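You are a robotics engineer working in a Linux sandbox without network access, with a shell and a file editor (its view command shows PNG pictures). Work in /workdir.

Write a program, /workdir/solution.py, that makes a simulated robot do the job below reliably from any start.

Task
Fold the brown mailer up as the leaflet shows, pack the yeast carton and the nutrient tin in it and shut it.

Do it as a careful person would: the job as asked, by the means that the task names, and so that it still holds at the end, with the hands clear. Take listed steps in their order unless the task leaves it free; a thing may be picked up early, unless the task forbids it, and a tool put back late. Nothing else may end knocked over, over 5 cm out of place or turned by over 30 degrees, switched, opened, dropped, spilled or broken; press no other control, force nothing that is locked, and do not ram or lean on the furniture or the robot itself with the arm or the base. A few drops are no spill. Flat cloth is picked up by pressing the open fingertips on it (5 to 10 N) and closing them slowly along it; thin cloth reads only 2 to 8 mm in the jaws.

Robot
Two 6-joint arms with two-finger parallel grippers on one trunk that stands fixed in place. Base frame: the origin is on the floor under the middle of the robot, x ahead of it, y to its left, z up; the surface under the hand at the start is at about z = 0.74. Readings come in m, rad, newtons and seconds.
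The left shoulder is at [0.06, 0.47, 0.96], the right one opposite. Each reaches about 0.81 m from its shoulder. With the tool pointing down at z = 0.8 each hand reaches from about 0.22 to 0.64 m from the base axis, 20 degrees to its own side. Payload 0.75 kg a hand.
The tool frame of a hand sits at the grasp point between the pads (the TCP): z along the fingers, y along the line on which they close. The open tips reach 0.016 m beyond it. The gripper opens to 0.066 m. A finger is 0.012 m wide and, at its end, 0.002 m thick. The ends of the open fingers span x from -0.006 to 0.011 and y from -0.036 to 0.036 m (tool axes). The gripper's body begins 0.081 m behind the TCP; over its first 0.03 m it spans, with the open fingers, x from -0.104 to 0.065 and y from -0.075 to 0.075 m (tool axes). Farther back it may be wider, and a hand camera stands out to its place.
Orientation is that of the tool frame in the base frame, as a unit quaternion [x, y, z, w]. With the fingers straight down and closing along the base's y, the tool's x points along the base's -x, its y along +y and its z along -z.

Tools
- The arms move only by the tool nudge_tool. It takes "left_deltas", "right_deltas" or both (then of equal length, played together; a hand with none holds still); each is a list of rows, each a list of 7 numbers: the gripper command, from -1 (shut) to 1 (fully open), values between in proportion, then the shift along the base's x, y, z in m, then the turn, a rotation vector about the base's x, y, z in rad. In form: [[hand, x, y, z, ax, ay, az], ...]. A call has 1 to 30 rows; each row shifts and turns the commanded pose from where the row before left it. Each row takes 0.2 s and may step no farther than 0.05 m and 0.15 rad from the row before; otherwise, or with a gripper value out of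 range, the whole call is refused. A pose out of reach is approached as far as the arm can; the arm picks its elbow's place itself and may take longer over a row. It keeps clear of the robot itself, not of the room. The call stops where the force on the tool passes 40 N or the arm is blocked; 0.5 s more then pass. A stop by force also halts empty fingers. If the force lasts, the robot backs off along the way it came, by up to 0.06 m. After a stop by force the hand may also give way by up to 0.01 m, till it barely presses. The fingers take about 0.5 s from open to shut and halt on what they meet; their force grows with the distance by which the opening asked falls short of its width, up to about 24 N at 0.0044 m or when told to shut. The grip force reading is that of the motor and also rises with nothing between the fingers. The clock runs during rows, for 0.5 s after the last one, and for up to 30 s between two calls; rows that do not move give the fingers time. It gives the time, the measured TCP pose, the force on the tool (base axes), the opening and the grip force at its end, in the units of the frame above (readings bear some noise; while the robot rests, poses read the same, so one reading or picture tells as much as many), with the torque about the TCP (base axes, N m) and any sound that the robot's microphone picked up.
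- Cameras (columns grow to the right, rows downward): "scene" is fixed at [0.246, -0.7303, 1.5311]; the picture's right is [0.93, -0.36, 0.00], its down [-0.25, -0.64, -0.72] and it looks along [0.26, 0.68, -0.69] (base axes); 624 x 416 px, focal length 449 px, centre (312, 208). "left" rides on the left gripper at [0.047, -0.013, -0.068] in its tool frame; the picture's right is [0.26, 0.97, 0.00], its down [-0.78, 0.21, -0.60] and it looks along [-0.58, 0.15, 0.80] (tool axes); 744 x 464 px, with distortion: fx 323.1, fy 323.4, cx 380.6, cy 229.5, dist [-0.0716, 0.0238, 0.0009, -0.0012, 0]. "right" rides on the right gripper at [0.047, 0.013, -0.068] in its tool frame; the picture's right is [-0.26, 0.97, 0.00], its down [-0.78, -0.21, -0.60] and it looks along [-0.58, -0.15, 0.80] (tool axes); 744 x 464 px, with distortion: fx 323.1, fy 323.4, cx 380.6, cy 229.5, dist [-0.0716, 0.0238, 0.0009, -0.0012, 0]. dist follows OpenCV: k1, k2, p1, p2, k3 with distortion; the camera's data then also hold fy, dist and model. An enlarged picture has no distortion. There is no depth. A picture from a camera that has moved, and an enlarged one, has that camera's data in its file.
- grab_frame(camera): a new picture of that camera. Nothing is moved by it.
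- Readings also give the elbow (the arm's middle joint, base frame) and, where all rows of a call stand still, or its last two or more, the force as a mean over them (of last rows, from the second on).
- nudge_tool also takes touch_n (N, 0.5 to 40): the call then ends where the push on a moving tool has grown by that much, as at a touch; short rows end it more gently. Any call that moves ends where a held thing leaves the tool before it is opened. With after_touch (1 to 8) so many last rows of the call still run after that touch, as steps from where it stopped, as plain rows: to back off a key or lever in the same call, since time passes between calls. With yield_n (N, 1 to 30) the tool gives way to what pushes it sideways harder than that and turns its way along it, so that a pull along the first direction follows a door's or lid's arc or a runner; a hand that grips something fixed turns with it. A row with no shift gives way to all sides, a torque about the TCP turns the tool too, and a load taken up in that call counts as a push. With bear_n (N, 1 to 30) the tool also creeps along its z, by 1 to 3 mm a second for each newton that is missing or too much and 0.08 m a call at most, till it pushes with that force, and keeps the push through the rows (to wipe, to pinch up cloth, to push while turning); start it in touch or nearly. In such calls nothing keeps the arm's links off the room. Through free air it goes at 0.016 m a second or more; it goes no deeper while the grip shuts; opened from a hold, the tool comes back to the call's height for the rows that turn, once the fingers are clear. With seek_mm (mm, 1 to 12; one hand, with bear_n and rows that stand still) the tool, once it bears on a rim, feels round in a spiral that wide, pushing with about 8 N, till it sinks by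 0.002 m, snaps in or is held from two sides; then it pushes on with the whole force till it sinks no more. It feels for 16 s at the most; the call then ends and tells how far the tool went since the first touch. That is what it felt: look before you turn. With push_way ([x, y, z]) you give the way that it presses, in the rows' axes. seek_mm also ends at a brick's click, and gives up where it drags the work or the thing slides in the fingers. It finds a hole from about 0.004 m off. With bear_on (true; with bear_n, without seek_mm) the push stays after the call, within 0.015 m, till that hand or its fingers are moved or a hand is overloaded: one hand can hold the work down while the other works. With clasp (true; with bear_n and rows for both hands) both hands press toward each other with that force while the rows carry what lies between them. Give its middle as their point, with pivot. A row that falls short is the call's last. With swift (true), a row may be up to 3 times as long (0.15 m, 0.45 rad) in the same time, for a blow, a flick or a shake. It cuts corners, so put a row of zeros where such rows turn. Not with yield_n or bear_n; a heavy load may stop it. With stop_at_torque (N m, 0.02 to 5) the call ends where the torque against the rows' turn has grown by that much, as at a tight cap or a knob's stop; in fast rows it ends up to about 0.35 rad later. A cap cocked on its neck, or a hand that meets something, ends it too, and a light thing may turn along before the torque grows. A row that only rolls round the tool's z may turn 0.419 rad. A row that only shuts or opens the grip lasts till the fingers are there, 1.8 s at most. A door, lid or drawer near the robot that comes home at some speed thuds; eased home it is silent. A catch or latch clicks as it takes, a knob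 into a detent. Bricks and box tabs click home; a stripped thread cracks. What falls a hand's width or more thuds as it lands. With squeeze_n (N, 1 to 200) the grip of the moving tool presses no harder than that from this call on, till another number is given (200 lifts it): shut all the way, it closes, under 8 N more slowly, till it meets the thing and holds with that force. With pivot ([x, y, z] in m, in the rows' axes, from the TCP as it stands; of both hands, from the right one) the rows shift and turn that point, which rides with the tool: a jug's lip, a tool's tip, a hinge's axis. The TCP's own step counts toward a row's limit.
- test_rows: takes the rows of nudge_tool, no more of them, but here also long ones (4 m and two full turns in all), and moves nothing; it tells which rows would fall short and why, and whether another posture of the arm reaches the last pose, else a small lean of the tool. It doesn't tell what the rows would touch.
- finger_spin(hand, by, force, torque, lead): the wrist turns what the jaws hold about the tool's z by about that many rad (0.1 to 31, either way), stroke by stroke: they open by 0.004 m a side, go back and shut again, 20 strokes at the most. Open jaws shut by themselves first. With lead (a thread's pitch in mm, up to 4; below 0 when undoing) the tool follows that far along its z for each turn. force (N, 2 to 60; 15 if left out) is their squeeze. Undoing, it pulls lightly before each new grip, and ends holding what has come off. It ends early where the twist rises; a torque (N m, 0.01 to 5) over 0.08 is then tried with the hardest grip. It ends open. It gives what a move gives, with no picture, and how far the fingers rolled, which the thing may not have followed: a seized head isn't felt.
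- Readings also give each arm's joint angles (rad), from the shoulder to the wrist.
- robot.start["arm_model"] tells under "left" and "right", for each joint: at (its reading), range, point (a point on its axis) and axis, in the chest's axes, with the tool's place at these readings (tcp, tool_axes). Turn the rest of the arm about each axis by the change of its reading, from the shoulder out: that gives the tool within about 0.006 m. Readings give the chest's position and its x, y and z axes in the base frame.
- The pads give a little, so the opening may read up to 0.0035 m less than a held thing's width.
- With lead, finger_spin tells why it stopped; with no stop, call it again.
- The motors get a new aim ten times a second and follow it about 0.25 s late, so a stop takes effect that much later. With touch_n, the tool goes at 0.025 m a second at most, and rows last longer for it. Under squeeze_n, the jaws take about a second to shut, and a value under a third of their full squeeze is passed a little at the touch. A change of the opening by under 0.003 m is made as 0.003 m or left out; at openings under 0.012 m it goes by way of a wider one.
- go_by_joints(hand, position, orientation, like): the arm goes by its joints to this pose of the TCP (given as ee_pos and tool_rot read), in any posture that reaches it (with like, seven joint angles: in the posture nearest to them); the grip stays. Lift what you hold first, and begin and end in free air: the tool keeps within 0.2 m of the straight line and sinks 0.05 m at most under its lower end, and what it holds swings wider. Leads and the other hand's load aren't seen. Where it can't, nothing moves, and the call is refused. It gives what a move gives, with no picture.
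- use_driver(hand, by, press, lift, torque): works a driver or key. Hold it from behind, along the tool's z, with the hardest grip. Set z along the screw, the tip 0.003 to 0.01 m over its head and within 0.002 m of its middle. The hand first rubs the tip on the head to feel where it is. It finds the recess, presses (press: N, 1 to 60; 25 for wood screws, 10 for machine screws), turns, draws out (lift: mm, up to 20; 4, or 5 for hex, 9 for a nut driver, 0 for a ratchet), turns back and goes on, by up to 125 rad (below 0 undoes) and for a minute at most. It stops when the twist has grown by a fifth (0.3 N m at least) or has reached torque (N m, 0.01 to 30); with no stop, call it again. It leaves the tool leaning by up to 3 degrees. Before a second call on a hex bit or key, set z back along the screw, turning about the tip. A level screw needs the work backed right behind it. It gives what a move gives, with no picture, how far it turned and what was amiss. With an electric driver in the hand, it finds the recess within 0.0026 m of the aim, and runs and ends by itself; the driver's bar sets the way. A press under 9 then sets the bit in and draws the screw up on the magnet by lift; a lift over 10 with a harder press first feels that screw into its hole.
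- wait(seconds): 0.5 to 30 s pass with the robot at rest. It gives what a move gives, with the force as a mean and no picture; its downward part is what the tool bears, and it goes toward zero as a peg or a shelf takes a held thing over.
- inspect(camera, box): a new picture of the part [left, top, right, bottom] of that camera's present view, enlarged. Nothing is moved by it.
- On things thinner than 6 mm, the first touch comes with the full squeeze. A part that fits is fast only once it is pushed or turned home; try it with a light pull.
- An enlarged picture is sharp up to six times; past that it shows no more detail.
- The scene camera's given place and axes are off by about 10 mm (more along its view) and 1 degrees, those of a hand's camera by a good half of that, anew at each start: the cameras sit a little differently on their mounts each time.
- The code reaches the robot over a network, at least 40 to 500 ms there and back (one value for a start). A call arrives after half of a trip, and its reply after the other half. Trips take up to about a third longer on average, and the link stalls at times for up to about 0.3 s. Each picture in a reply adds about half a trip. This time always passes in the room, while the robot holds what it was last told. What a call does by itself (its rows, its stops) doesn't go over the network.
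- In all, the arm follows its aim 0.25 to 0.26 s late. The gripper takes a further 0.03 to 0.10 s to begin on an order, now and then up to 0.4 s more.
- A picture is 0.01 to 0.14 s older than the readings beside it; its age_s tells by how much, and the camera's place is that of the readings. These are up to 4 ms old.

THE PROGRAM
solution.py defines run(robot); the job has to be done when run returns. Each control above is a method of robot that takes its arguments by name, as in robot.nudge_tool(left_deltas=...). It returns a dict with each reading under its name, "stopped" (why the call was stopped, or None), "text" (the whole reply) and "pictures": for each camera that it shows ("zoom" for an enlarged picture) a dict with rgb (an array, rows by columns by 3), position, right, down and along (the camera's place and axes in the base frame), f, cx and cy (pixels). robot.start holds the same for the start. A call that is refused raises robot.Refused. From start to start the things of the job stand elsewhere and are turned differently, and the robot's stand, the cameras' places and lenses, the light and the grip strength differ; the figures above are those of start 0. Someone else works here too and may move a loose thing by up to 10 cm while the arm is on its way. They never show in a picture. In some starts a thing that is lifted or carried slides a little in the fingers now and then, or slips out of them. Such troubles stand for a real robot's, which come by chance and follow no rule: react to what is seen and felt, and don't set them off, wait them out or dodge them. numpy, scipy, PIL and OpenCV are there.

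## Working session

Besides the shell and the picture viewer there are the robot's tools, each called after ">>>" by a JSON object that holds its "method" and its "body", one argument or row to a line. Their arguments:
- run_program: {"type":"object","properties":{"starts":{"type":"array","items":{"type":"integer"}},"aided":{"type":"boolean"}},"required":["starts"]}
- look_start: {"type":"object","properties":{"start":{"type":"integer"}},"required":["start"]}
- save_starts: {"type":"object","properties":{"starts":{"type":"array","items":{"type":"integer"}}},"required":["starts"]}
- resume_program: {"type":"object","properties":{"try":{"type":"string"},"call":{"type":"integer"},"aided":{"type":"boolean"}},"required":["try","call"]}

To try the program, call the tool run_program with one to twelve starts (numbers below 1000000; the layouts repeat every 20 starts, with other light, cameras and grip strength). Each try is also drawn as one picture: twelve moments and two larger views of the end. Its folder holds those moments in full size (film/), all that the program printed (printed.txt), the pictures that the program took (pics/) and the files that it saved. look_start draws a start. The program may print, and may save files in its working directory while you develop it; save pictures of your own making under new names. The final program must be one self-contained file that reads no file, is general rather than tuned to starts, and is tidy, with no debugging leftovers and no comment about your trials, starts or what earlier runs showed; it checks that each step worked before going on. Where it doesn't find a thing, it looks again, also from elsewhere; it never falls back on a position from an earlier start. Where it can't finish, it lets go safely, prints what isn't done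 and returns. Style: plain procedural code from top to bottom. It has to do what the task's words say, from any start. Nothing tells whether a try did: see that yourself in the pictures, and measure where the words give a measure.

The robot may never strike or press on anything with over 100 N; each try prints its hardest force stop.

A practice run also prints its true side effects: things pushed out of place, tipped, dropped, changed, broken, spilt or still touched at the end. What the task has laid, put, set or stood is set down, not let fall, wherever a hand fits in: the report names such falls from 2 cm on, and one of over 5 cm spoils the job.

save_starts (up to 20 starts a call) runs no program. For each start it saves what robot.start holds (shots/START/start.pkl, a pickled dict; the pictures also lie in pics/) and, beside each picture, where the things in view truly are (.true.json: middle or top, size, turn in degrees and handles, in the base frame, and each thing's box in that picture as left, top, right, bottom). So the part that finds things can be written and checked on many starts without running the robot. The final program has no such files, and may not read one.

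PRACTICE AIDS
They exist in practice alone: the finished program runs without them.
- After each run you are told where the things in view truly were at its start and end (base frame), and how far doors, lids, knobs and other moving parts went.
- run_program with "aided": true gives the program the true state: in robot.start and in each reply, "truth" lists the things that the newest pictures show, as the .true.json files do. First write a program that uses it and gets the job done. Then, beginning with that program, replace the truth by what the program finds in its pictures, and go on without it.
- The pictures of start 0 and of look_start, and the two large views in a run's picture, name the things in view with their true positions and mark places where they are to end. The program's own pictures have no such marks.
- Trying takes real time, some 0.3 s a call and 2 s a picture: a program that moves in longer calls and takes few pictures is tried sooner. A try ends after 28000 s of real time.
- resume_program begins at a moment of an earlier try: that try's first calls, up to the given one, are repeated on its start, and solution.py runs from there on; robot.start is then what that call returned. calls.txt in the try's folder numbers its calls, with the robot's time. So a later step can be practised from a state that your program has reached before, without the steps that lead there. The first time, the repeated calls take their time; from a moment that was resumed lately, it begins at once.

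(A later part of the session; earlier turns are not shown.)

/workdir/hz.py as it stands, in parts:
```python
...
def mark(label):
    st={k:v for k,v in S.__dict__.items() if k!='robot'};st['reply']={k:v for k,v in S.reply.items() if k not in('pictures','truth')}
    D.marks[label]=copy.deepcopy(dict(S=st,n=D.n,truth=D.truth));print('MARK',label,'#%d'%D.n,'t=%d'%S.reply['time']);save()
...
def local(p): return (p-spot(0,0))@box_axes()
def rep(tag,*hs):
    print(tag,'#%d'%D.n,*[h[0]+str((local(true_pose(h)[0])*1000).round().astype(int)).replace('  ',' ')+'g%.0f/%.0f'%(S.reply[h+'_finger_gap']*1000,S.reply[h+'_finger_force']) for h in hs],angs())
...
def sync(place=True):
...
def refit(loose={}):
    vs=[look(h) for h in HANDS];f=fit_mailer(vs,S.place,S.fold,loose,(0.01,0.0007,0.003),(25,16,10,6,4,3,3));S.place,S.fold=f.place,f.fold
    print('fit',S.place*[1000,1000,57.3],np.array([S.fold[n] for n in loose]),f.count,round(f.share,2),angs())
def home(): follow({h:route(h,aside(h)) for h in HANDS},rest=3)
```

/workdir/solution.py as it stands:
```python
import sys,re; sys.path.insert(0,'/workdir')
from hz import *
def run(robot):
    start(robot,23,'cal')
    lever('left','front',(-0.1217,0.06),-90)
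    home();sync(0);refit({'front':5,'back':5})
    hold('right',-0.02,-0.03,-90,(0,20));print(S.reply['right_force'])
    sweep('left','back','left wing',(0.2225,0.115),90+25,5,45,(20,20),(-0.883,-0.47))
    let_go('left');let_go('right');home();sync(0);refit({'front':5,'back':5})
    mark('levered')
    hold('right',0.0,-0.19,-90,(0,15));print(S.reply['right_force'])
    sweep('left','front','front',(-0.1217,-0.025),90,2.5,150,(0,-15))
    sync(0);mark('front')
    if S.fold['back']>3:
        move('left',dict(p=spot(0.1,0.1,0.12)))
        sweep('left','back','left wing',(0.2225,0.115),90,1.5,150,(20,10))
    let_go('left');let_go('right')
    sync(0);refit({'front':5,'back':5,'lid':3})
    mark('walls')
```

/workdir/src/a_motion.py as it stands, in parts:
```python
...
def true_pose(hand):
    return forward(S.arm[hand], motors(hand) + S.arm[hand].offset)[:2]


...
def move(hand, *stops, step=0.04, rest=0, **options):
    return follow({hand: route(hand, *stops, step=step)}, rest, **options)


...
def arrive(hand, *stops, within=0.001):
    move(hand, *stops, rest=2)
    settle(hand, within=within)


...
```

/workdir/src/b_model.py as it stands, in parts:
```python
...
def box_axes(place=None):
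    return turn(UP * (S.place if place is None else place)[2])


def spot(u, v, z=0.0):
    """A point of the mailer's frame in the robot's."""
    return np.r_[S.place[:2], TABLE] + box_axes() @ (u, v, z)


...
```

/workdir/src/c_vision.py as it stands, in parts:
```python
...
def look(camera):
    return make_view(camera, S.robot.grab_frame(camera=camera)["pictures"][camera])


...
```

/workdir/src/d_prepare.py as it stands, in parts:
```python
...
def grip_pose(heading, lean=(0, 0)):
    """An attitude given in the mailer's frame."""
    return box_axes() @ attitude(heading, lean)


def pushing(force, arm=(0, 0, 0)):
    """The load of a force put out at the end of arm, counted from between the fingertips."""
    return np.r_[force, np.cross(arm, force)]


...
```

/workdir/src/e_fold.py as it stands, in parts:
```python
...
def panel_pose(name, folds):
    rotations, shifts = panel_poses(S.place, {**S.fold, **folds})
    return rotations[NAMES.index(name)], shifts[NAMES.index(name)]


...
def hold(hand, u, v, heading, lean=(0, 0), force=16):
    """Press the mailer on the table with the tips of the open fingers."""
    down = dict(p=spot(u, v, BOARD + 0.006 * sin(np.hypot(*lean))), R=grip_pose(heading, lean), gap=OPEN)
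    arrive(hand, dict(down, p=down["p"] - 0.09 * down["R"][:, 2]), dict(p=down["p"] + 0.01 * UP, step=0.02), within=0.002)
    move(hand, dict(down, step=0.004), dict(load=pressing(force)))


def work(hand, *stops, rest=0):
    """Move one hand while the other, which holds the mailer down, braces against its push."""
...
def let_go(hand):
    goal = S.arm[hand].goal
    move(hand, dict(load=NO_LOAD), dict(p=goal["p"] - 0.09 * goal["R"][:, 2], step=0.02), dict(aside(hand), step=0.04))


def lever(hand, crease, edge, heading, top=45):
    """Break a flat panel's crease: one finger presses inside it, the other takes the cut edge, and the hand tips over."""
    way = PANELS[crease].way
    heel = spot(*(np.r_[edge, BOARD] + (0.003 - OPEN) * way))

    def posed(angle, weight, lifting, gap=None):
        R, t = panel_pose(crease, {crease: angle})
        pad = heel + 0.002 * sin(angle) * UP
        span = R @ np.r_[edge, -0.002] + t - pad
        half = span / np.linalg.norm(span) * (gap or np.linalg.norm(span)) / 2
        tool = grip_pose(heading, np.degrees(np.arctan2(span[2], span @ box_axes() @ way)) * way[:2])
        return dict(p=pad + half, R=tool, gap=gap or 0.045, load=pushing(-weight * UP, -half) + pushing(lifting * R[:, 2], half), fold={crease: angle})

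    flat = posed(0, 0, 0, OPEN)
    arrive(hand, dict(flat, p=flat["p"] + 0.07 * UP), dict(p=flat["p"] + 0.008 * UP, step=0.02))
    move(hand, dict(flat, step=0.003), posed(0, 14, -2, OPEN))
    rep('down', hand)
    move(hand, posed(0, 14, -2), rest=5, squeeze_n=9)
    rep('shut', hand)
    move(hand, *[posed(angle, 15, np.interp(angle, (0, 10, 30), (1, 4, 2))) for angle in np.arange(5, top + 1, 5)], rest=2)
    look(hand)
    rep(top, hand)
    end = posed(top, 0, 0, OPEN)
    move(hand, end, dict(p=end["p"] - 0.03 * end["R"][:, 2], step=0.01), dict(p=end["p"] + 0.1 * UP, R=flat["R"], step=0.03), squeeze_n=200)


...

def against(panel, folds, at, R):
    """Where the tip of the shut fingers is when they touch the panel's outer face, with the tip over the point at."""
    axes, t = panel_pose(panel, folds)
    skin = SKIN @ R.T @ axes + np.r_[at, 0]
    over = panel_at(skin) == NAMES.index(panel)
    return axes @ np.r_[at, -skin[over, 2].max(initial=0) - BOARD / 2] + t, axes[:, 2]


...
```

View /workdir/v/s1.png

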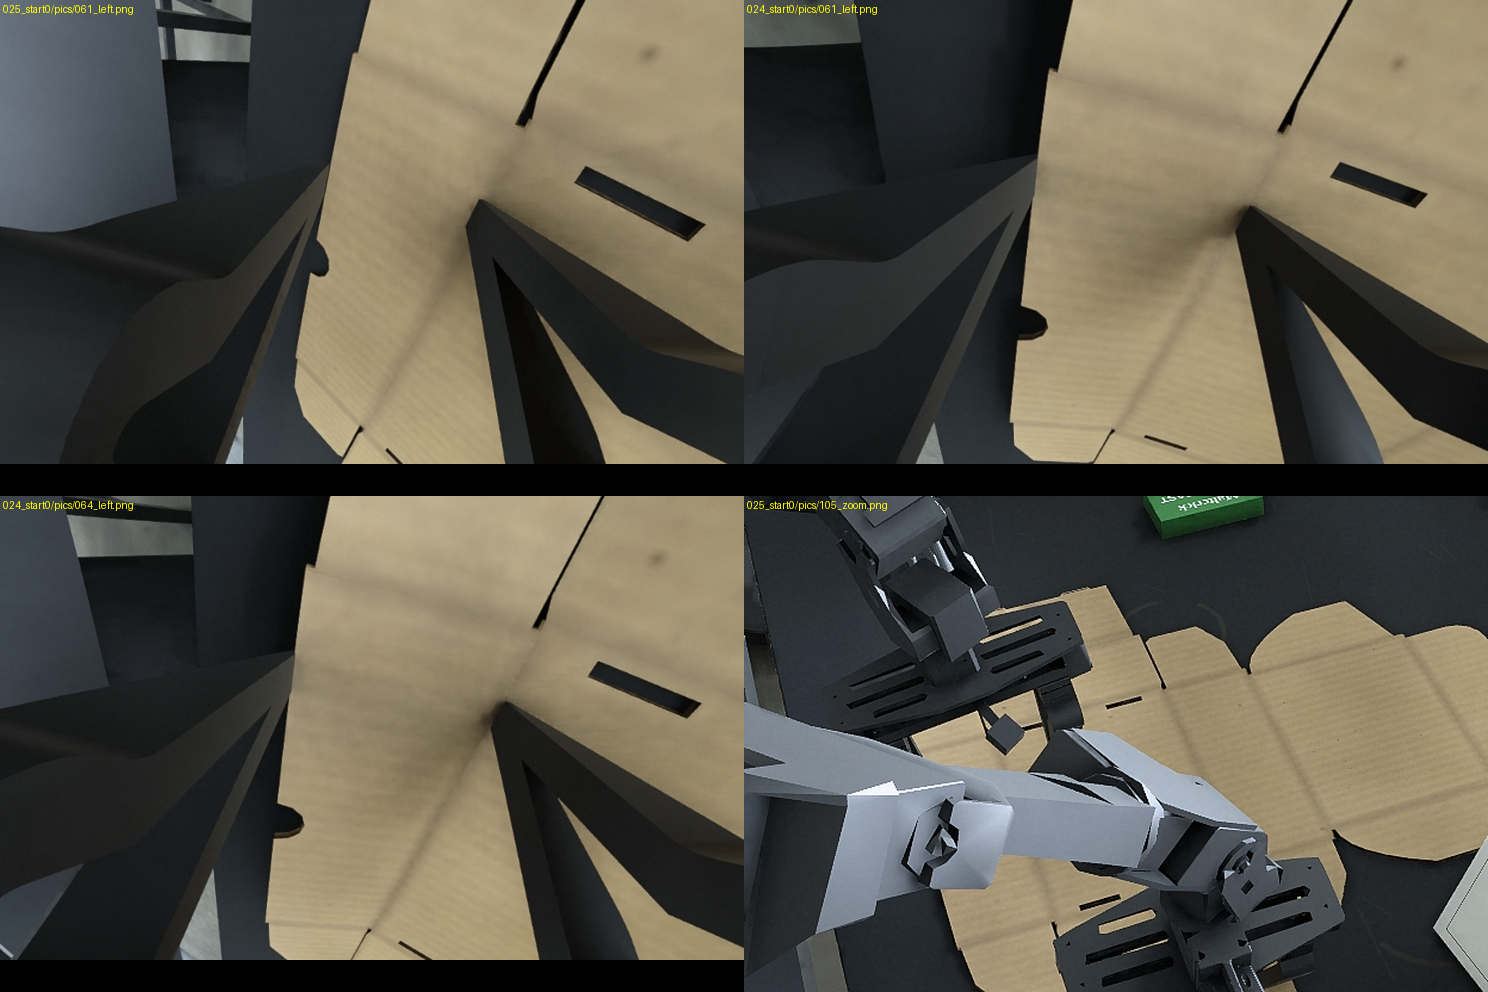

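```bash
cd /workdir
python3 - <<'E'
s=open('/workdir/src/e_fold.py').read()
a=s.index("def lever(");b=s.index("def against(")
s=s[:a]+'''def toe_past(hand, point, way):
    """How far the pad of the finger that faces along way has got past the point."""
    p, R = true_pose(hand)
    toe = p - R[:, 1] * np.sign(R[:, 1] @ way) * S.reply[hand + "_finger_gap"] / 2
    print('toe', (local(toe) * 1000), 'past %.1f' % ((toe - point) @ way * 1000), 'g%.1f/%.0f' % (S.reply[hand + '_finger_gap'] * 1000, S.reply[hand + '_finger_force']))
    return (toe - point) @ way


def lever(hand, crease, edge, heading, top=45):
    """Break a flat panel's crease: one finger presses inside it, the other takes the cut edge, and the hand tips over."""
    way = PANELS[crease].way
    heel = spot(*(np.r_[edge, BOARD] + (0.0025 - OPEN) * way))

    def posed(angle, weight, lifting, gap=None):
        R, t = panel_pose(crease, {crease: angle})
        pad = heel + 0.002 * sin(angle) * UP
        span = R @ np.r_[edge, -0.0012] + t - pad
        half = span / np.linalg.norm(span) * (gap or np.linalg.norm(span)) / 2
        tool = grip_pose(heading, np.degrees(np.arctan2(span[2], span @ box_axes() @ way)) * way[:2])
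        return dict(p=pad + half, R=tool, gap=gap or 0.05, load=pushing(-weight * UP, -half) + pushing(lifting * R[:, 2], half), fold={crease: angle})

    flat = posed(0, 0, 0, OPEN)
    arrive(hand, dict(flat, p=flat["p"] + 0.07 * UP), dict(p=flat["p"] + 0.008 * UP, step=0.02))
    move(hand, dict(flat, step=0.003), posed(0, 15, 0, OPEN))
    toe_past(hand, spot(*edge), -box_axes() @ way)
    for lifting in (0, 3, 6):
        move(hand, posed(0, 15, lifting), rest=4, squeeze_n=10)
        if toe_past(hand, spot(*edge), -box_axes() @ way) > -0.0005:
            break
    move(hand, *[posed(angle, 15, np.interp(angle, (0, 10, 30), (1, 4, 2))) for angle in np.r_[1.5, 3, 6, np.arange(10, top + 1, 5)]], rest=2)
    look(hand)
    rep(top, hand)
    end = posed(top, 0, 0, OPEN)
    move(hand, end, dict(p=end["p"] - 0.03 * end["R"][:, 2], step=0.01), dict(p=end["p"] + 0.1 * UP, R=flat["R"], step=0.03), squeeze_n=200)


def sweep(hand, crease, panel, edge, heading, bite, end, sway=(0, 0), way=None):
    """Raise a panel with the pad of one open finger, first by friction on its cut edge, then from behind."""
    start, length = S.fold[crease], (edge - PANELS[crease].crease[:2]) @ PANELS[crease].way[:2]
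    way = -PANELS[crease].way if way is None else np.r_[way, 0]
    first = np.clip(length * sin(start) - 0.001, 0, 0.012)

    def posed(angle, force, clear=0.0):
        R, t = panel_pose(panel, {crease: angle})
        tilt = np.interp(angle, (40, 90), (8, 0))
        aslant = np.interp(angle, (50, 150), sway)
        tool = grip_pose(heading, (tilt * way + aslant * np.cross(UP, way))[:2])
        inward = box_axes() @ (way * cos(tilt) + UP * sin(tilt))
        under = np.interp(angle, (45, 90), (first, 0.015)) * (-tool[:, 2] if angle + tilt < 90 else -R @ way)
        toe = R @ np.r_[edge, -BOARD / 2] + t - under - clear * box_axes() @ way + 0.005 * abs(sin(aslant)) * UP
        return dict(p=toe + inward * OPEN / 2, R=tool, gap=OPEN, load=pushing(box_axes() @ force, -inward * OPEN / 2), fold={crease: angle})

    beside = posed(start, 0 * UP, 0.005)
    arrive(hand, dict(beside, p=beside["p"] + 0.07 * UP), dict(p=beside["p"] + 0.008 * UP, step=0.02), within=0.0015)
    work(hand, dict(beside, step=0.003))
    if first < 0.004:
        work(hand, posed(start, -4 * UP, 0.005), rest=1)
        toe_past(hand, spot(*edge), box_axes() @ way)
        for weight in (3, 0, -3):
            work(hand, dict(posed(start, bite * way - weight * UP), step=0.002), rest=2)
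            if toe_past(hand, spot(*edge), box_axes() @ way) > -0.001:
                break
    for a0, a1 in ((0, 45), (45, 100), (100, 150)):
        if a0 < end and a1 > start:
            work(hand, *[posed(angle, np.interp(angle, (15, 45), (bite, 2)) * way + np.interp(angle, (0, 10, 40, 90, 150), (0, 1.5, 1, 0, -2.5)) * UP)
                 for angle in np.linspace(max(a0, start), min(end, a1), 12)[1:]], rest=2)
            look(hand);rep(min(end, a1), hand)
    move(hand, {}, rest=20 * (end > 60))
    back = [posed(angle, 0 * UP, 0.004) for angle in np.linspace(end, 0.5 * end, 6)]
    work(hand, *back, dict(p=back[-1]["p"] + 0.08 * UP, step=0.02))


'''+s[b:]
open('/workdir/src/e_fold.py','w').write(s)
s=open('/workdir/solution.py').read().replace("90+25,5,45","90+25,7,45").replace("90,2.5,150","90,3,150").replace("90,1.5,150","90,3,150")
open('/workdir/solution.py','w').write(s)
E
```

```text
(no output)
```

>>> {"method": "resume_program", "body": {
  "try": "runs/023_start0",
  "call": 44,
  "aided": true
}}

```text
start 0: the program ran to its end; ended at 181 s after 53 calls; force stops 0; side effects: none; picture: runs/026_start0/film.png
truly, at the start (base frame, m): brown mailer middle [0.336, 0.055, 0.741], turned -100.0 degrees; yeast carton middle [0.536, 0.36, 0.749], turned -179.0 degrees; brown mailer inside top [0.34, 0.054, 0.743], turned -100.0 degrees; nutrient tin middle [0.466, -0.263, 0.749], turned 156.0 degrees; brown mailer left outer wall middle [0.357, 0.177, 0.741], turned to 0.0 degrees (shut 90.0, open 0.0); brown mailer left front ear middle [0.267, 0.186, 0.741], turned to -0.0 degrees (shut 90.0, open 0.0); brown mailer left wall top middle [0.363, 0.21, 0.741], turned to 0.0 degrees (shut 90.0, open 0.0); brown mailer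 left inner wall middle [0.369, 0.243, 0.741], turned to 0.0 degrees (shut 90.0, open 0.0); brown mailer front wall middle [0.245, 0.071, 0.741], turned to 0.0 degrees (shut 90.0, open 0.0); brown mailer left back ear middle [0.445, 0.155, 0.741], turned to 0.0 degrees (shut 90.0, open 0.0); brown mailer right outer wall middle [0.314, -0.067, 0.741], turned to 0.0 degrees (shut 90.0, open 0.0); brown mailer right front ear middle [0.226, -0.045, 0.741], turned to -0.0 degrees (shut 90.0, open 0.0); brown mailer right wall top middle [0.309, -0.101, 0.741], turned to 0.0 degrees (shut 90.0, open 0.0); brown mailer right inner wall middle [0.303, -0.134, 0.741], turned to 0.0 degrees (shut 90.0, open 0.0); brown mailer back wall middle [0.427, 0.039, 0.741], turned to -0.0 degrees (shut 90.0, open 0.0); brown mailer right back ear middle [0.405, -0.076, 0.741], turned to 0.0 degrees (shut 90.0, open 0.0)
truly, at the end (base frame, m): brown mailer middle [0.379, 0.07, 0.741], turned -90.0 degrees; yeast carton middle [0.536, 0.36, 0.749], turned -179.0 degrees; brown mailer inside top [0.383, 0.07, 0.743], turned -90.0 degrees; nutrient tin middle [0.466, -0.263, 0.749], turned 156.0 degrees; brown mailer left front ear middle [0.312, 0.187, 0.77], turned to -3.3 degrees (shut 90.0, open 0.0); brown mailer left inner wall middle [0.379, 0.261, 0.742], turned to -0.0 degrees (shut 90.0, open 0.0); brown mailer right front ear middle [0.313, -0.048, 0.77], turned to -3.3 degrees (shut 90.0, open 0.0); brown mailer right inner wall middle [0.379, -0.121, 0.742], turned to 0.2 degrees (shut 90.0, open 0.0); brown mailer left wall top middle [0.379, 0.228, 0.742], turned to -0.0 degrees (shut 90.0, open 0.0); brown mailer right wall top middle [0.379, -0.088, 0.742], turned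 to -0.2 degrees (shut 90.0, open 0.0); brown mailer left outer wall middle [0.379, 0.194, 0.742], turned to 0.0 degrees (shut 90.0, open 0.0); brown mailer right outer wall middle [0.379, -0.054, 0.742], turned to 0.0 degrees (shut 90.0, open 0.0); brown mailer front wall middle [0.314, 0.07, 0.772], turned to 83.5 degrees (shut 90.0, open 0.0); brown mailer left back ear middle [0.47, 0.187, 0.742], turned to 0.0 degrees (shut 90.0, open 0.0); brown mailer right back ear middle [0.47, -0.047, 0.742], turned to -0.0 degrees (shut 90.0, open 0.0); brown mailer back wall middle [0.471, 0.07, 0.742], turned to 0.3 degrees (shut 90.0, open 0.0)
truly, parts that move: brown mailer left outer wall turns from 90 (shut) to 0 (open) degrees: 0 at the start, 0 to 0.1 on the way, 0 at the end; brown mailer left front ear turns from 90 (shut) to 0 (open) degrees: -0 at the start, -16.1 to -0 on the way, -3.3 at the end; brown mailer left wall top turns from 90 (shut) to 0 (open) degrees: 0 at the start, 0 to 0 on the way, -0 at the end; brown mailer left inner wall turns from 90 (shut) to 0 (open) degrees: 0 at the start, 0 to 0 on the way, -0 at the end; brown mailer front wall turns from 90 (shut) to 0 (open) degrees: 0 at the start, 0 to 143.7 on the way, 83.5 at the end; brown mailer left back ear turns from 90 (shut) to 0 (open) degrees: 0 at the start, 0 to 0 on the way, 0 at the end; brown mailer right outer wall turns from 90 (shut) to 0 (open) degrees: 0 at the start, 0 to 0.1 on the way, 0 at the end; brown mailer right front ear turns from 90 (shut) to 0 (open) degrees: -0 at the start, -16.1 to -0 on the way, -3.3 at the end
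RESUME MISMATCH: use call 44 61.2 60.7
toe [-123.   58.   -1.] past -1.3 g65.7/0
toe [-120.7   58.5   -0.6] past 1.0 g63.0/9
45 #50 l[-83 58 22]g57/9 F=42 @378,72,0
sync #53 F=18 @379,72,0 unseen ['Lid', 'Tk', 'llw', 'rlw']
fit [381.8  74.4   0.3] [17.5  0.1] 894 1.0 F=18 @379,72,0
[-3.3, -6.1, 23.6]
toe [227.6 115.2   0.2] past -4.6 g66.0/0
toe [223.4 114.8   0.3] past -0.7 g66.0/0
45 #65 l[145 95 122]g66/0 F=18 @378,71,1
sync #72 F=18 @378,71,1 unseen ['B', 'Lid', 'Tk', 'rlw']
fit [380.6  73.4   0.6] [17.5  0.6] 894 1.0 F=18 @378,71,1
MARK levered #74 t=125
[-2.1, -3.8, 27.1]
45 #84 l[-74 -24 32]g66/0 F=39 @378,70,1
100 #86 l[-21 -25 48]g66/0 F=98 @379,70,0
150 #88 l[ 9 -25 31]g66/0 F=141 lfe=-8 rfe=-8 @379,70,0
sync #91 F=84 lfe=-3 rfe=-3 @379,70,0 unseen ['Lid', 'Tk', 'llw', 'liw']
MARK front #91 t=166
sync #95 F=84 lfe=-3 rfe=-3 @379,70,0 unseen ['Lid', 'Tk', 'llw', 'rlw']
fit [382.2  72.7   0.1] [85.3  0.7 -0.7] 893 0.99 F=84 lfe=-3 rfe=-3 @379,70,0
MARK walls #97 t=180
```

```bash
cd /workdir
cat > solution.py <<'E'
import sys,re; sys.path.insert(0,'/workdir')
from hz import *
def run(robot):
    start(robot,26,'levered')
    lever('left','back',(0.1188,0.102),-90)
    home();sync(0);refit({'front':5,'back':5})
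    mark('levered')
    hold('right',0.0,-0.19,-90,(0,15))
    sweep('left','front','front',(-0.1217,-0.025),90,3,160,(0,-15))
    sync(0);mark('front')
    move('left',dict(p=spot(0.1,0.1,0.12)))
    sweep('left','back','left wing',(0.2225,0.115),90,3,150,(20,10))
    let_go('left');let_go('right')
    sync(0);refit({'front':5,'back':5,'lid':3})
    mark('walls')
E
sed -i 's/((0, 45), (45, 100), (100, 150))/((0, 45), (45, 100), (100, 170))/' src/e_fold.py
```

```text
(no output)
```

>>> {"method": "resume_program", "body": {
  "try": "runs/026_start0",
  "call": 74,
  "aided": true
}}

```text
start 0: the program ran to its end; ended at 231 s after 50 calls; force stops 0; side effects: none; picture: runs/027_start0/film.png
truly, at the start (base frame, m): brown mailer middle [0.336, 0.055, 0.741], turned -100.0 degrees; yeast carton middle [0.536, 0.36, 0.749], turned -179.0 degrees; brown mailer inside top [0.34, 0.054, 0.743], turned -100.0 degrees; nutrient tin middle [0.466, -0.263, 0.749], turned 156.0 degrees; brown mailer left outer wall middle [0.357, 0.177, 0.741], turned to 0.0 degrees (shut 90.0, open 0.0); brown mailer left front ear middle [0.267, 0.186, 0.741], turned to -0.0 degrees (shut 90.0, open 0.0); brown mailer left wall top middle [0.363, 0.21, 0.741], turned to 0.0 degrees (shut 90.0, open 0.0); brown mailer left inner wall middle [0.369, 0.243, 0.741], turned to 0.0 degrees (shut 90.0, open 0.0); brown mailer front wall middle [0.245, 0.071, 0.741], turned to 0.0 degrees (shut 90.0, open 0.0); brown mailer left back ear middle [0.445, 0.155, 0.741], turned to 0.0 degrees (shut 90.0, open 0.0); brown mailer right outer wall middle [0.314, -0.067, 0.741], turned to 0.0 degrees (shut 90.0, open 0.0); brown mailer right front ear middle [0.226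, -0.045, 0.741], turned to -0.0 degrees (shut 90.0, open 0.0); brown mailer right wall top middle [0.309, -0.101, 0.741], turned to 0.0 degrees (shut 90.0, open 0.0); brown mailer right inner wall middle [0.303, -0.134, 0.741], turned to 0.0 degrees (shut 90.0, open 0.0); brown mailer back wall middle [0.427, 0.039, 0.741], turned to -0.0 degrees (shut 90.0, open 0.0); brown mailer right back ear middle [0.405, -0.076, 0.741], turned to 0.0 degrees (shut 90.0, open 0.0)
truly, at the end (base frame, m): brown mailer middle [0.37, 0.068, 0.742], turned -87.0 degrees; yeast carton middle [0.536, 0.36, 0.749], turned -179.0 degrees; brown mailer inside top [0.374, 0.068, 0.743], turned -87.0 degrees; nutrient tin middle [0.466, -0.263, 0.749], turned 156.0 degrees; brown mailer left front ear middle [0.294, 0.18, 0.77], turned to -13.3 degrees (shut 90.0, open 0.0); brown mailer left inner wall middle [0.359, 0.259, 0.742], turned to -0.0 degrees (shut 90.0, open 0.0); brown mailer right front ear middle [0.307, -0.052, 0.77], turned to -13.3 degrees (shut 90.0, open 0.0); brown mailer right inner wall middle [0.38, -0.123, 0.741], turned to 0.2 degrees (shut 90.0, open 0.0); brown mailer left wall top middle [0.361, 0.225, 0.742], turned to 0.0 degrees (shut 90.0, open 0.0); brown mailer right wall top middle [0.378, -0.09, 0.742], turned to -0.2 degrees (shut 90.0, open 0.0); brown mailer left outer wall middle [0.363, 0.192, 0.742], turned to 0.0 degrees (shut 90.0, open 0.0); brown mailer right outer wall middle [0.376, -0.056, 0.742], turned to 0.0 degrees (shut 90.0, open 0.0); brown mailer left back ear middle [0.454, 0.19, 0.742], turned to 0.2 degrees (shut 90.0, open 0.0); brown mailer front wall middle [0.306, 0.064, 0.772], turned to 86.7 degrees (shut 90.0, open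 0.0); brown mailer right back ear middle [0.467, -0.044, 0.742], turned to 0.0 degrees (shut 90.0, open 0.0); brown mailer left lid wing middle [0.547, 0.182, 0.742], turned to 0.0 degrees (shut 90.0, open 0.0)
truly, parts that move: brown mailer left outer wall turns from 90 (shut) to 0 (open) degrees: 0 at the start, 0 to 0.3 on the way, 0 at the end; brown mailer left front ear turns from 90 (shut) to 0 (open) degrees: -0 at the start, -32 to -0 on the way, -13.3 at the end; brown mailer left wall top turns from 90 (shut) to 0 (open) degrees: 0 at the start, 0 to 0 on the way, 0 at the end; brown mailer left inner wall turns from 90 (shut) to 0 (open) degrees: 0 at the start, 0 to 0 on the way, -0 at the end; brown mailer front wall turns from 90 (shut) to 0 (open) degrees: 0 at the start, 0 to 149.7 on the way, 86.7 at the end; brown mailer left back ear turns from 90 (shut) to 0 (open) degrees: 0 at the start, 0 to 0.2 on the way, 0.2 at the end; brown mailer right outer wall turns from 90 (shut) to 0 (open) degrees: 0 at the start, -0.2 to 0.1 on the way, 0 at the end; brown mailer right front ear turns from 90 (shut) to 0 (open) degrees: -0 at the start, -32 to -0 on the way, -13.3 at the end
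RESUME MISMATCH: use call 74 126.6 125.8
toe [120.1 101.6   1.8] past -1.3 g64.4/0
toe [117.4 101.7   1.7] past 1.4 g50.8/2
45 #83 l[ 77 104 18]g48/0 F=18 @372,70,3
sync #86 F=18 @370,69,3 unseen ['B', 'Lid', 'Tk', 'rlw']
fit [372.7  71.7   3.1] [17.3  0.1] 884 1.0 F=18 @370,69,3
MARK levered #88 t=148
45 #95 l[-73 -24 32]g66/0 F=39 @371,69,3
100 #97 l[-23 -24 47]g66/0 F=95 @372,69,3
160 #99 l[ 11 -25 28]g66/0 F=144 lfe=-14 rfe=-14 @373,69,2
sync #102 F=87 lfe=-13 rfe=-13 @373,69,2 unseen ['Lid', 'Tk', 'llw', 'liw']
MARK front #102 t=185
toe [227.8 115.9   1.4] past -5.3 g66.0/0
toe [223.4 118.    1.9] past -0.9 g66.0/0
45 #112 l[140 112 124]g66/0 F=87 rfe=-13 @370,68,3
100 #114 l[ 0 113 153]g66/0 F=87 lfe=-13 rfe=-13 @370,68,3
150 #116 l[-102 115  79]g66/0 F=87 lfe=-13 rfe=-13 @370,68,3
sync #122 F=87 lfe=-13 rfe=-13 @370,68,3 unseen ['B', 'Lid', 'Tk', 'rlw']
fit [372.5  70.7   3.1] [89.8  0.3 -0.3] 889 0.98 F=87 lfe=-13 rfe=-13 @370,68,3
MARK walls #124 t=230
```

```bash
cd /workdir && ls && wc -l src/*.py hz.py chk.py solution.py && cat src/a_motion.py
```

```text
__pycache__
ba.py
cal1.py
cal2.py
chk.py
dev.py
fitj.py
fitj2.py
fitj3.py
hz.py
kin.py
lg.py
pics
rect.py
runs
sh.sh
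shots
solution.py
src
start0
t1.py
t2.py
t3.py
t4.py
t5.py
t6.py
t7.py
tools_sheet.py
top.py
v
vis.py
  199 src/a_motion.py
  110 src/b_model.py
  196 src/c_vision.py
   71 src/d_prepare.py
  135 src/e_fold.py
   82 hz.py
   50 chk.py
   15 solution.py
  858 total
"""Fold the mailer as its leaflet shows, pack the carton and the tin, and shut the lid.

Lengths are in metres, folds and leans in degrees. The mailer's frame has its origin on the table
under the middle of the base, u toward the lid, v to the left and z up.
"""
from types import SimpleNamespace

import cv2
import numpy as np
from scipy.optimize import least_squares
from scipy.spatial.transform import Rotation

HANDS = ("left", "right")
SIDE = {"left": 1, "right": -1}
OTHER = {"left": "right", "right": "left"}
TABLE = 0.74
UP = np.array([0.0, 0.0, 1.0])

# What the program knows: the robot, its last reply, the arms, the mailer's pose and its folds.
S = SimpleNamespace(robot=None, reply=None, arm={}, place=None, fold={})


class Unfinished(Exception):
    """A step could not be brought about."""


def turn(vector):
    return Rotation.from_rotvec(vector).as_matrix()


def turn_between(old, new):
    return Rotation.from_matrix(new @ old.T).as_rotvec()


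def sin(degrees):
    return np.sin(np.radians(degrees))


def cos(degrees):
    return np.cos(np.radians(degrees))


# ---------------------------------------------------------------- arms

JOINTS = [0, 1, 3, 4, 5, 6]
TIP = np.array([0.0, 0.0, 0.016])  # from the TCP to the middle between the fingertips
OPEN = 0.066
STIFFNESS = np.array([115, 160, 280, 70, 70, 20])  # N m per rad of lag behind the aim
STICTION = np.array([3, 16, 6, 3, 5, 3]) * 1e-3  # lag that a turning joint keeps
DEAD_BAND = np.array([1.2, 1.2, 1.5, 3, 2.5, 6]) * 1e-3
NO_LOAD = np.zeros(6)


def set_up_arm(hand):
    model = S.reply["arm_model"][hand]
    chest = np.array(S.reply["chest position"]).round(2)
    axes = np.array(model["axis"])[JOINTS]
    S.arm[hand] = SimpleNamespace(
        zero=np.array(model["at"])[JOINTS], limits=np.array(model["range"])[JOINTS],
        points=np.array(model["point"])[JOINTS] + chest, axes=axes / np.linalg.norm(axes, axis=1)[:, None],
        tcp=model["tcp"] + chest, tool=Rotation.from_matrix(np.transpose(model["tool_axes"])).as_matrix(),
        offset=np.zeros(6), mount=np.zeros(6), sag=np.array([0, -0.018, -0.005, 0, 0, 0]), gap=OPEN)
    restart_aim(hand)


def forward(arm, q):
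    """Fingertip middle, tool axes and Jacobian at the joint angles q."""
    R, t, points, axes = np.eye(3), np.zeros(3), [], []
    for point, axis, step in zip(arm.points, arm.axes, turn(arm.axes * (q - arm.zero)[:, None])):
        points.append(R @ point + t)
        axes.append(R @ axis)
        t, R = t + R @ (point - step @ point), R @ step
    p = R @ (arm.tcp + arm.tool @ TIP) + t
    return p, R @ arm.tool, np.vstack([np.cross(axes, p - np.array(points)).T, np.transpose(axes)])


def inverse(arm, p, R, q):
    for _ in range(40):
        at, axes, J = forward(arm, q)
        miss = np.r_[p - at, turn_between(axes, R)]
        if np.abs(miss).max() < 1e-5:
            return q
        step = np.linalg.solve(J.T @ J + 1e-6 * np.eye(6), J.T @ miss)
        q = q + step * min(1, 0.3 / np.abs(step).max())
    raise Unfinished("a pose lies out of the arm's reach")


def read_pose(hand):
    R = Rotation.from_quat(S.reply[hand + "_tool_rot"]).as_matrix()
    return S.reply[hand + "_ee_pos"] + R @ TIP, R


def motors(hand):
    return inverse(S.arm[hand], *read_pose(hand), np.array(S.reply[hand + "_joint angles"])[JOINTS])


def true_pose(hand):
    return forward(S.arm[hand], motors(hand) + S.arm[hand].offset)[:2]


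def restart_aim(hand):
    """Take the arm as it stands for what it was told."""
    arm = S.arm[hand]
    p, R = true_pose(hand)
    arm.told, arm.q, arm.stuck, arm.way = read_pose(hand), motors(hand), motors(hand), np.zeros(6)
    arm.goal = dict(p=p, R=R, gap=arm.gap, load=NO_LOAD)


def take_post(hand, p, R):
    """Go by the joints to a pose in free air; from then on the arm's commanded pose is known exactly."""
    S.reply = S.robot.go_by_joints(hand=hand, position=(p - R @ TIP).tolist(), orientation=Rotation.from_matrix(R).as_quat().tolist())
    restart_aim(hand)
    S.arm[hand].told = (p, R)


def route(hand, *stops, step=0.04):
    """Evenly spaced waypoints through the stops; a stop names what changes of p, R, gap and load."""
    points, last = [], S.arm[hand].goal
    for stop in stops:
        goal = {**last, **stop}
        swing = turn_between(last["R"], goal["R"])
        pace = goal.pop("step", step)
        count = int(max(np.linalg.norm(goal["p"] - last["p"]) / pace, np.linalg.norm(swing) / min(0.13, 8 * pace),
                        np.linalg.norm(goal["load"] - last["load"]) / 3) + 0.999) or 1
        for share in np.arange(1, count + 1) / count:
            point = {key: last[key] + (goal[key] - last[key]) * share for key in ("p", "gap", "load")}
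            points.append(dict(point, R=turn(swing * share) @ last["R"], fold=goal.get("fold")))
        last = goal
    return points


def rows_for(hand, points):
    """Rows that aim past each waypoint by what the soft joints lag under friction, weight and load."""
    arm, rows = S.arm[hand], []
    for point in points:
        arm.q = inverse(arm, point["p"], point["R"], arm.q + arm.offset) - arm.offset
        ahead = arm.q - arm.stuck
        turning = (np.abs(ahead) > DEAD_BAND) | (ahead * arm.way > 1e-4)
        arm.way, arm.stuck = np.where(turning, np.sign(ahead), arm.way), np.where(turning, arm.q, arm.stuck)
        arm.turned |= turning
        torque = forward(arm, arm.q)[2].T @ point["load"]
        p, R, _ = forward(arm, arm.stuck + arm.sag + STICTION * arm.way + torque / STIFFNESS)
        shift, swing = p - R @ TIP - arm.told[0] + arm.told[1] @ TIP, turn_between(arm.told[1], R)
        count = int(max(np.linalg.norm(shift) / 0.049, np.linalg.norm(swing) / 0.149)) + 1
        grip = np.clip(2 * point["gap"] / OPEN - 1, -1, 1)
        rows += [np.r_[grip, shift / count, swing / count].tolist()] * count
        arm.told, arm.goal, arm.gap = (p, R), point, point["gap"]
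    return rows


def follow(routes, rest=0, **options):
    """Play the hands' routes together and rest for so many rows. Gives what was heard and said."""
    for hand in routes:
        S.arm[hand].turned = np.zeros(6, bool)
    rows = {hand: rows_for(hand, points) for hand, points in routes.items()}
    count, text = max(map(len, rows.values())) + rest, ""
    for own in rows.values():
        own += [[own[-1][0]] + [0.0] * 6] * (count - len(own))
    for first in range(0, count, 30):
        S.reply = S.robot.nudge_tool(**{hand + "_deltas": own[first:first + 30] for hand, own in rows.items()}, **options)
        text += S.reply["text"]
        for hand in routes:
            S.arm[hand].turned &= hand + " hand out of reach" not in S.reply["text"]
        if S.reply["stopped"]:
            for hand in routes:
                restart_aim(hand)
            break
    return text


def move(hand, *stops, step=0.04, rest=0, **options):
    return follow({hand: route(hand, *stops, step=step)}, rest, **options)


def settle(*hands, within=0.001):
    """In free air, learn the arms' sag from where they rest, and correct until they are at their goals."""
    for _ in range(4):
        off = []
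        for hand in hands:
            arm, q = S.arm[hand], motors(hand)
            arm.sag = arm.sag + 0.7 * arm.turned * np.clip(arm.stuck - q, -0.02, 0.02)
            arm.stuck, arm.turned = q, np.zeros(6, bool)
            if np.linalg.norm(true_pose(hand)[0] - arm.goal["p"]) > within:
                off.append(hand)
        if not off:
            return
        follow({hand: [S.arm[hand].goal] for hand in off}, rest=1)


def arrive(hand, *stops, within=0.001):
    move(hand, *stops, rest=2)
    settle(hand, within=within)


def attitude(heading, lean=(0, 0)):
    """Tool pointing down, its camera looking toward heading, then leant so that the fingers point
    by lean = (along x, along y) degrees away from the vertical."""
    down = np.diag([-1.0, 1.0, -1.0])
    return turn(np.radians([lean[1], -lean[0], 0])) @ turn(UP * np.radians(heading)) @ down
```

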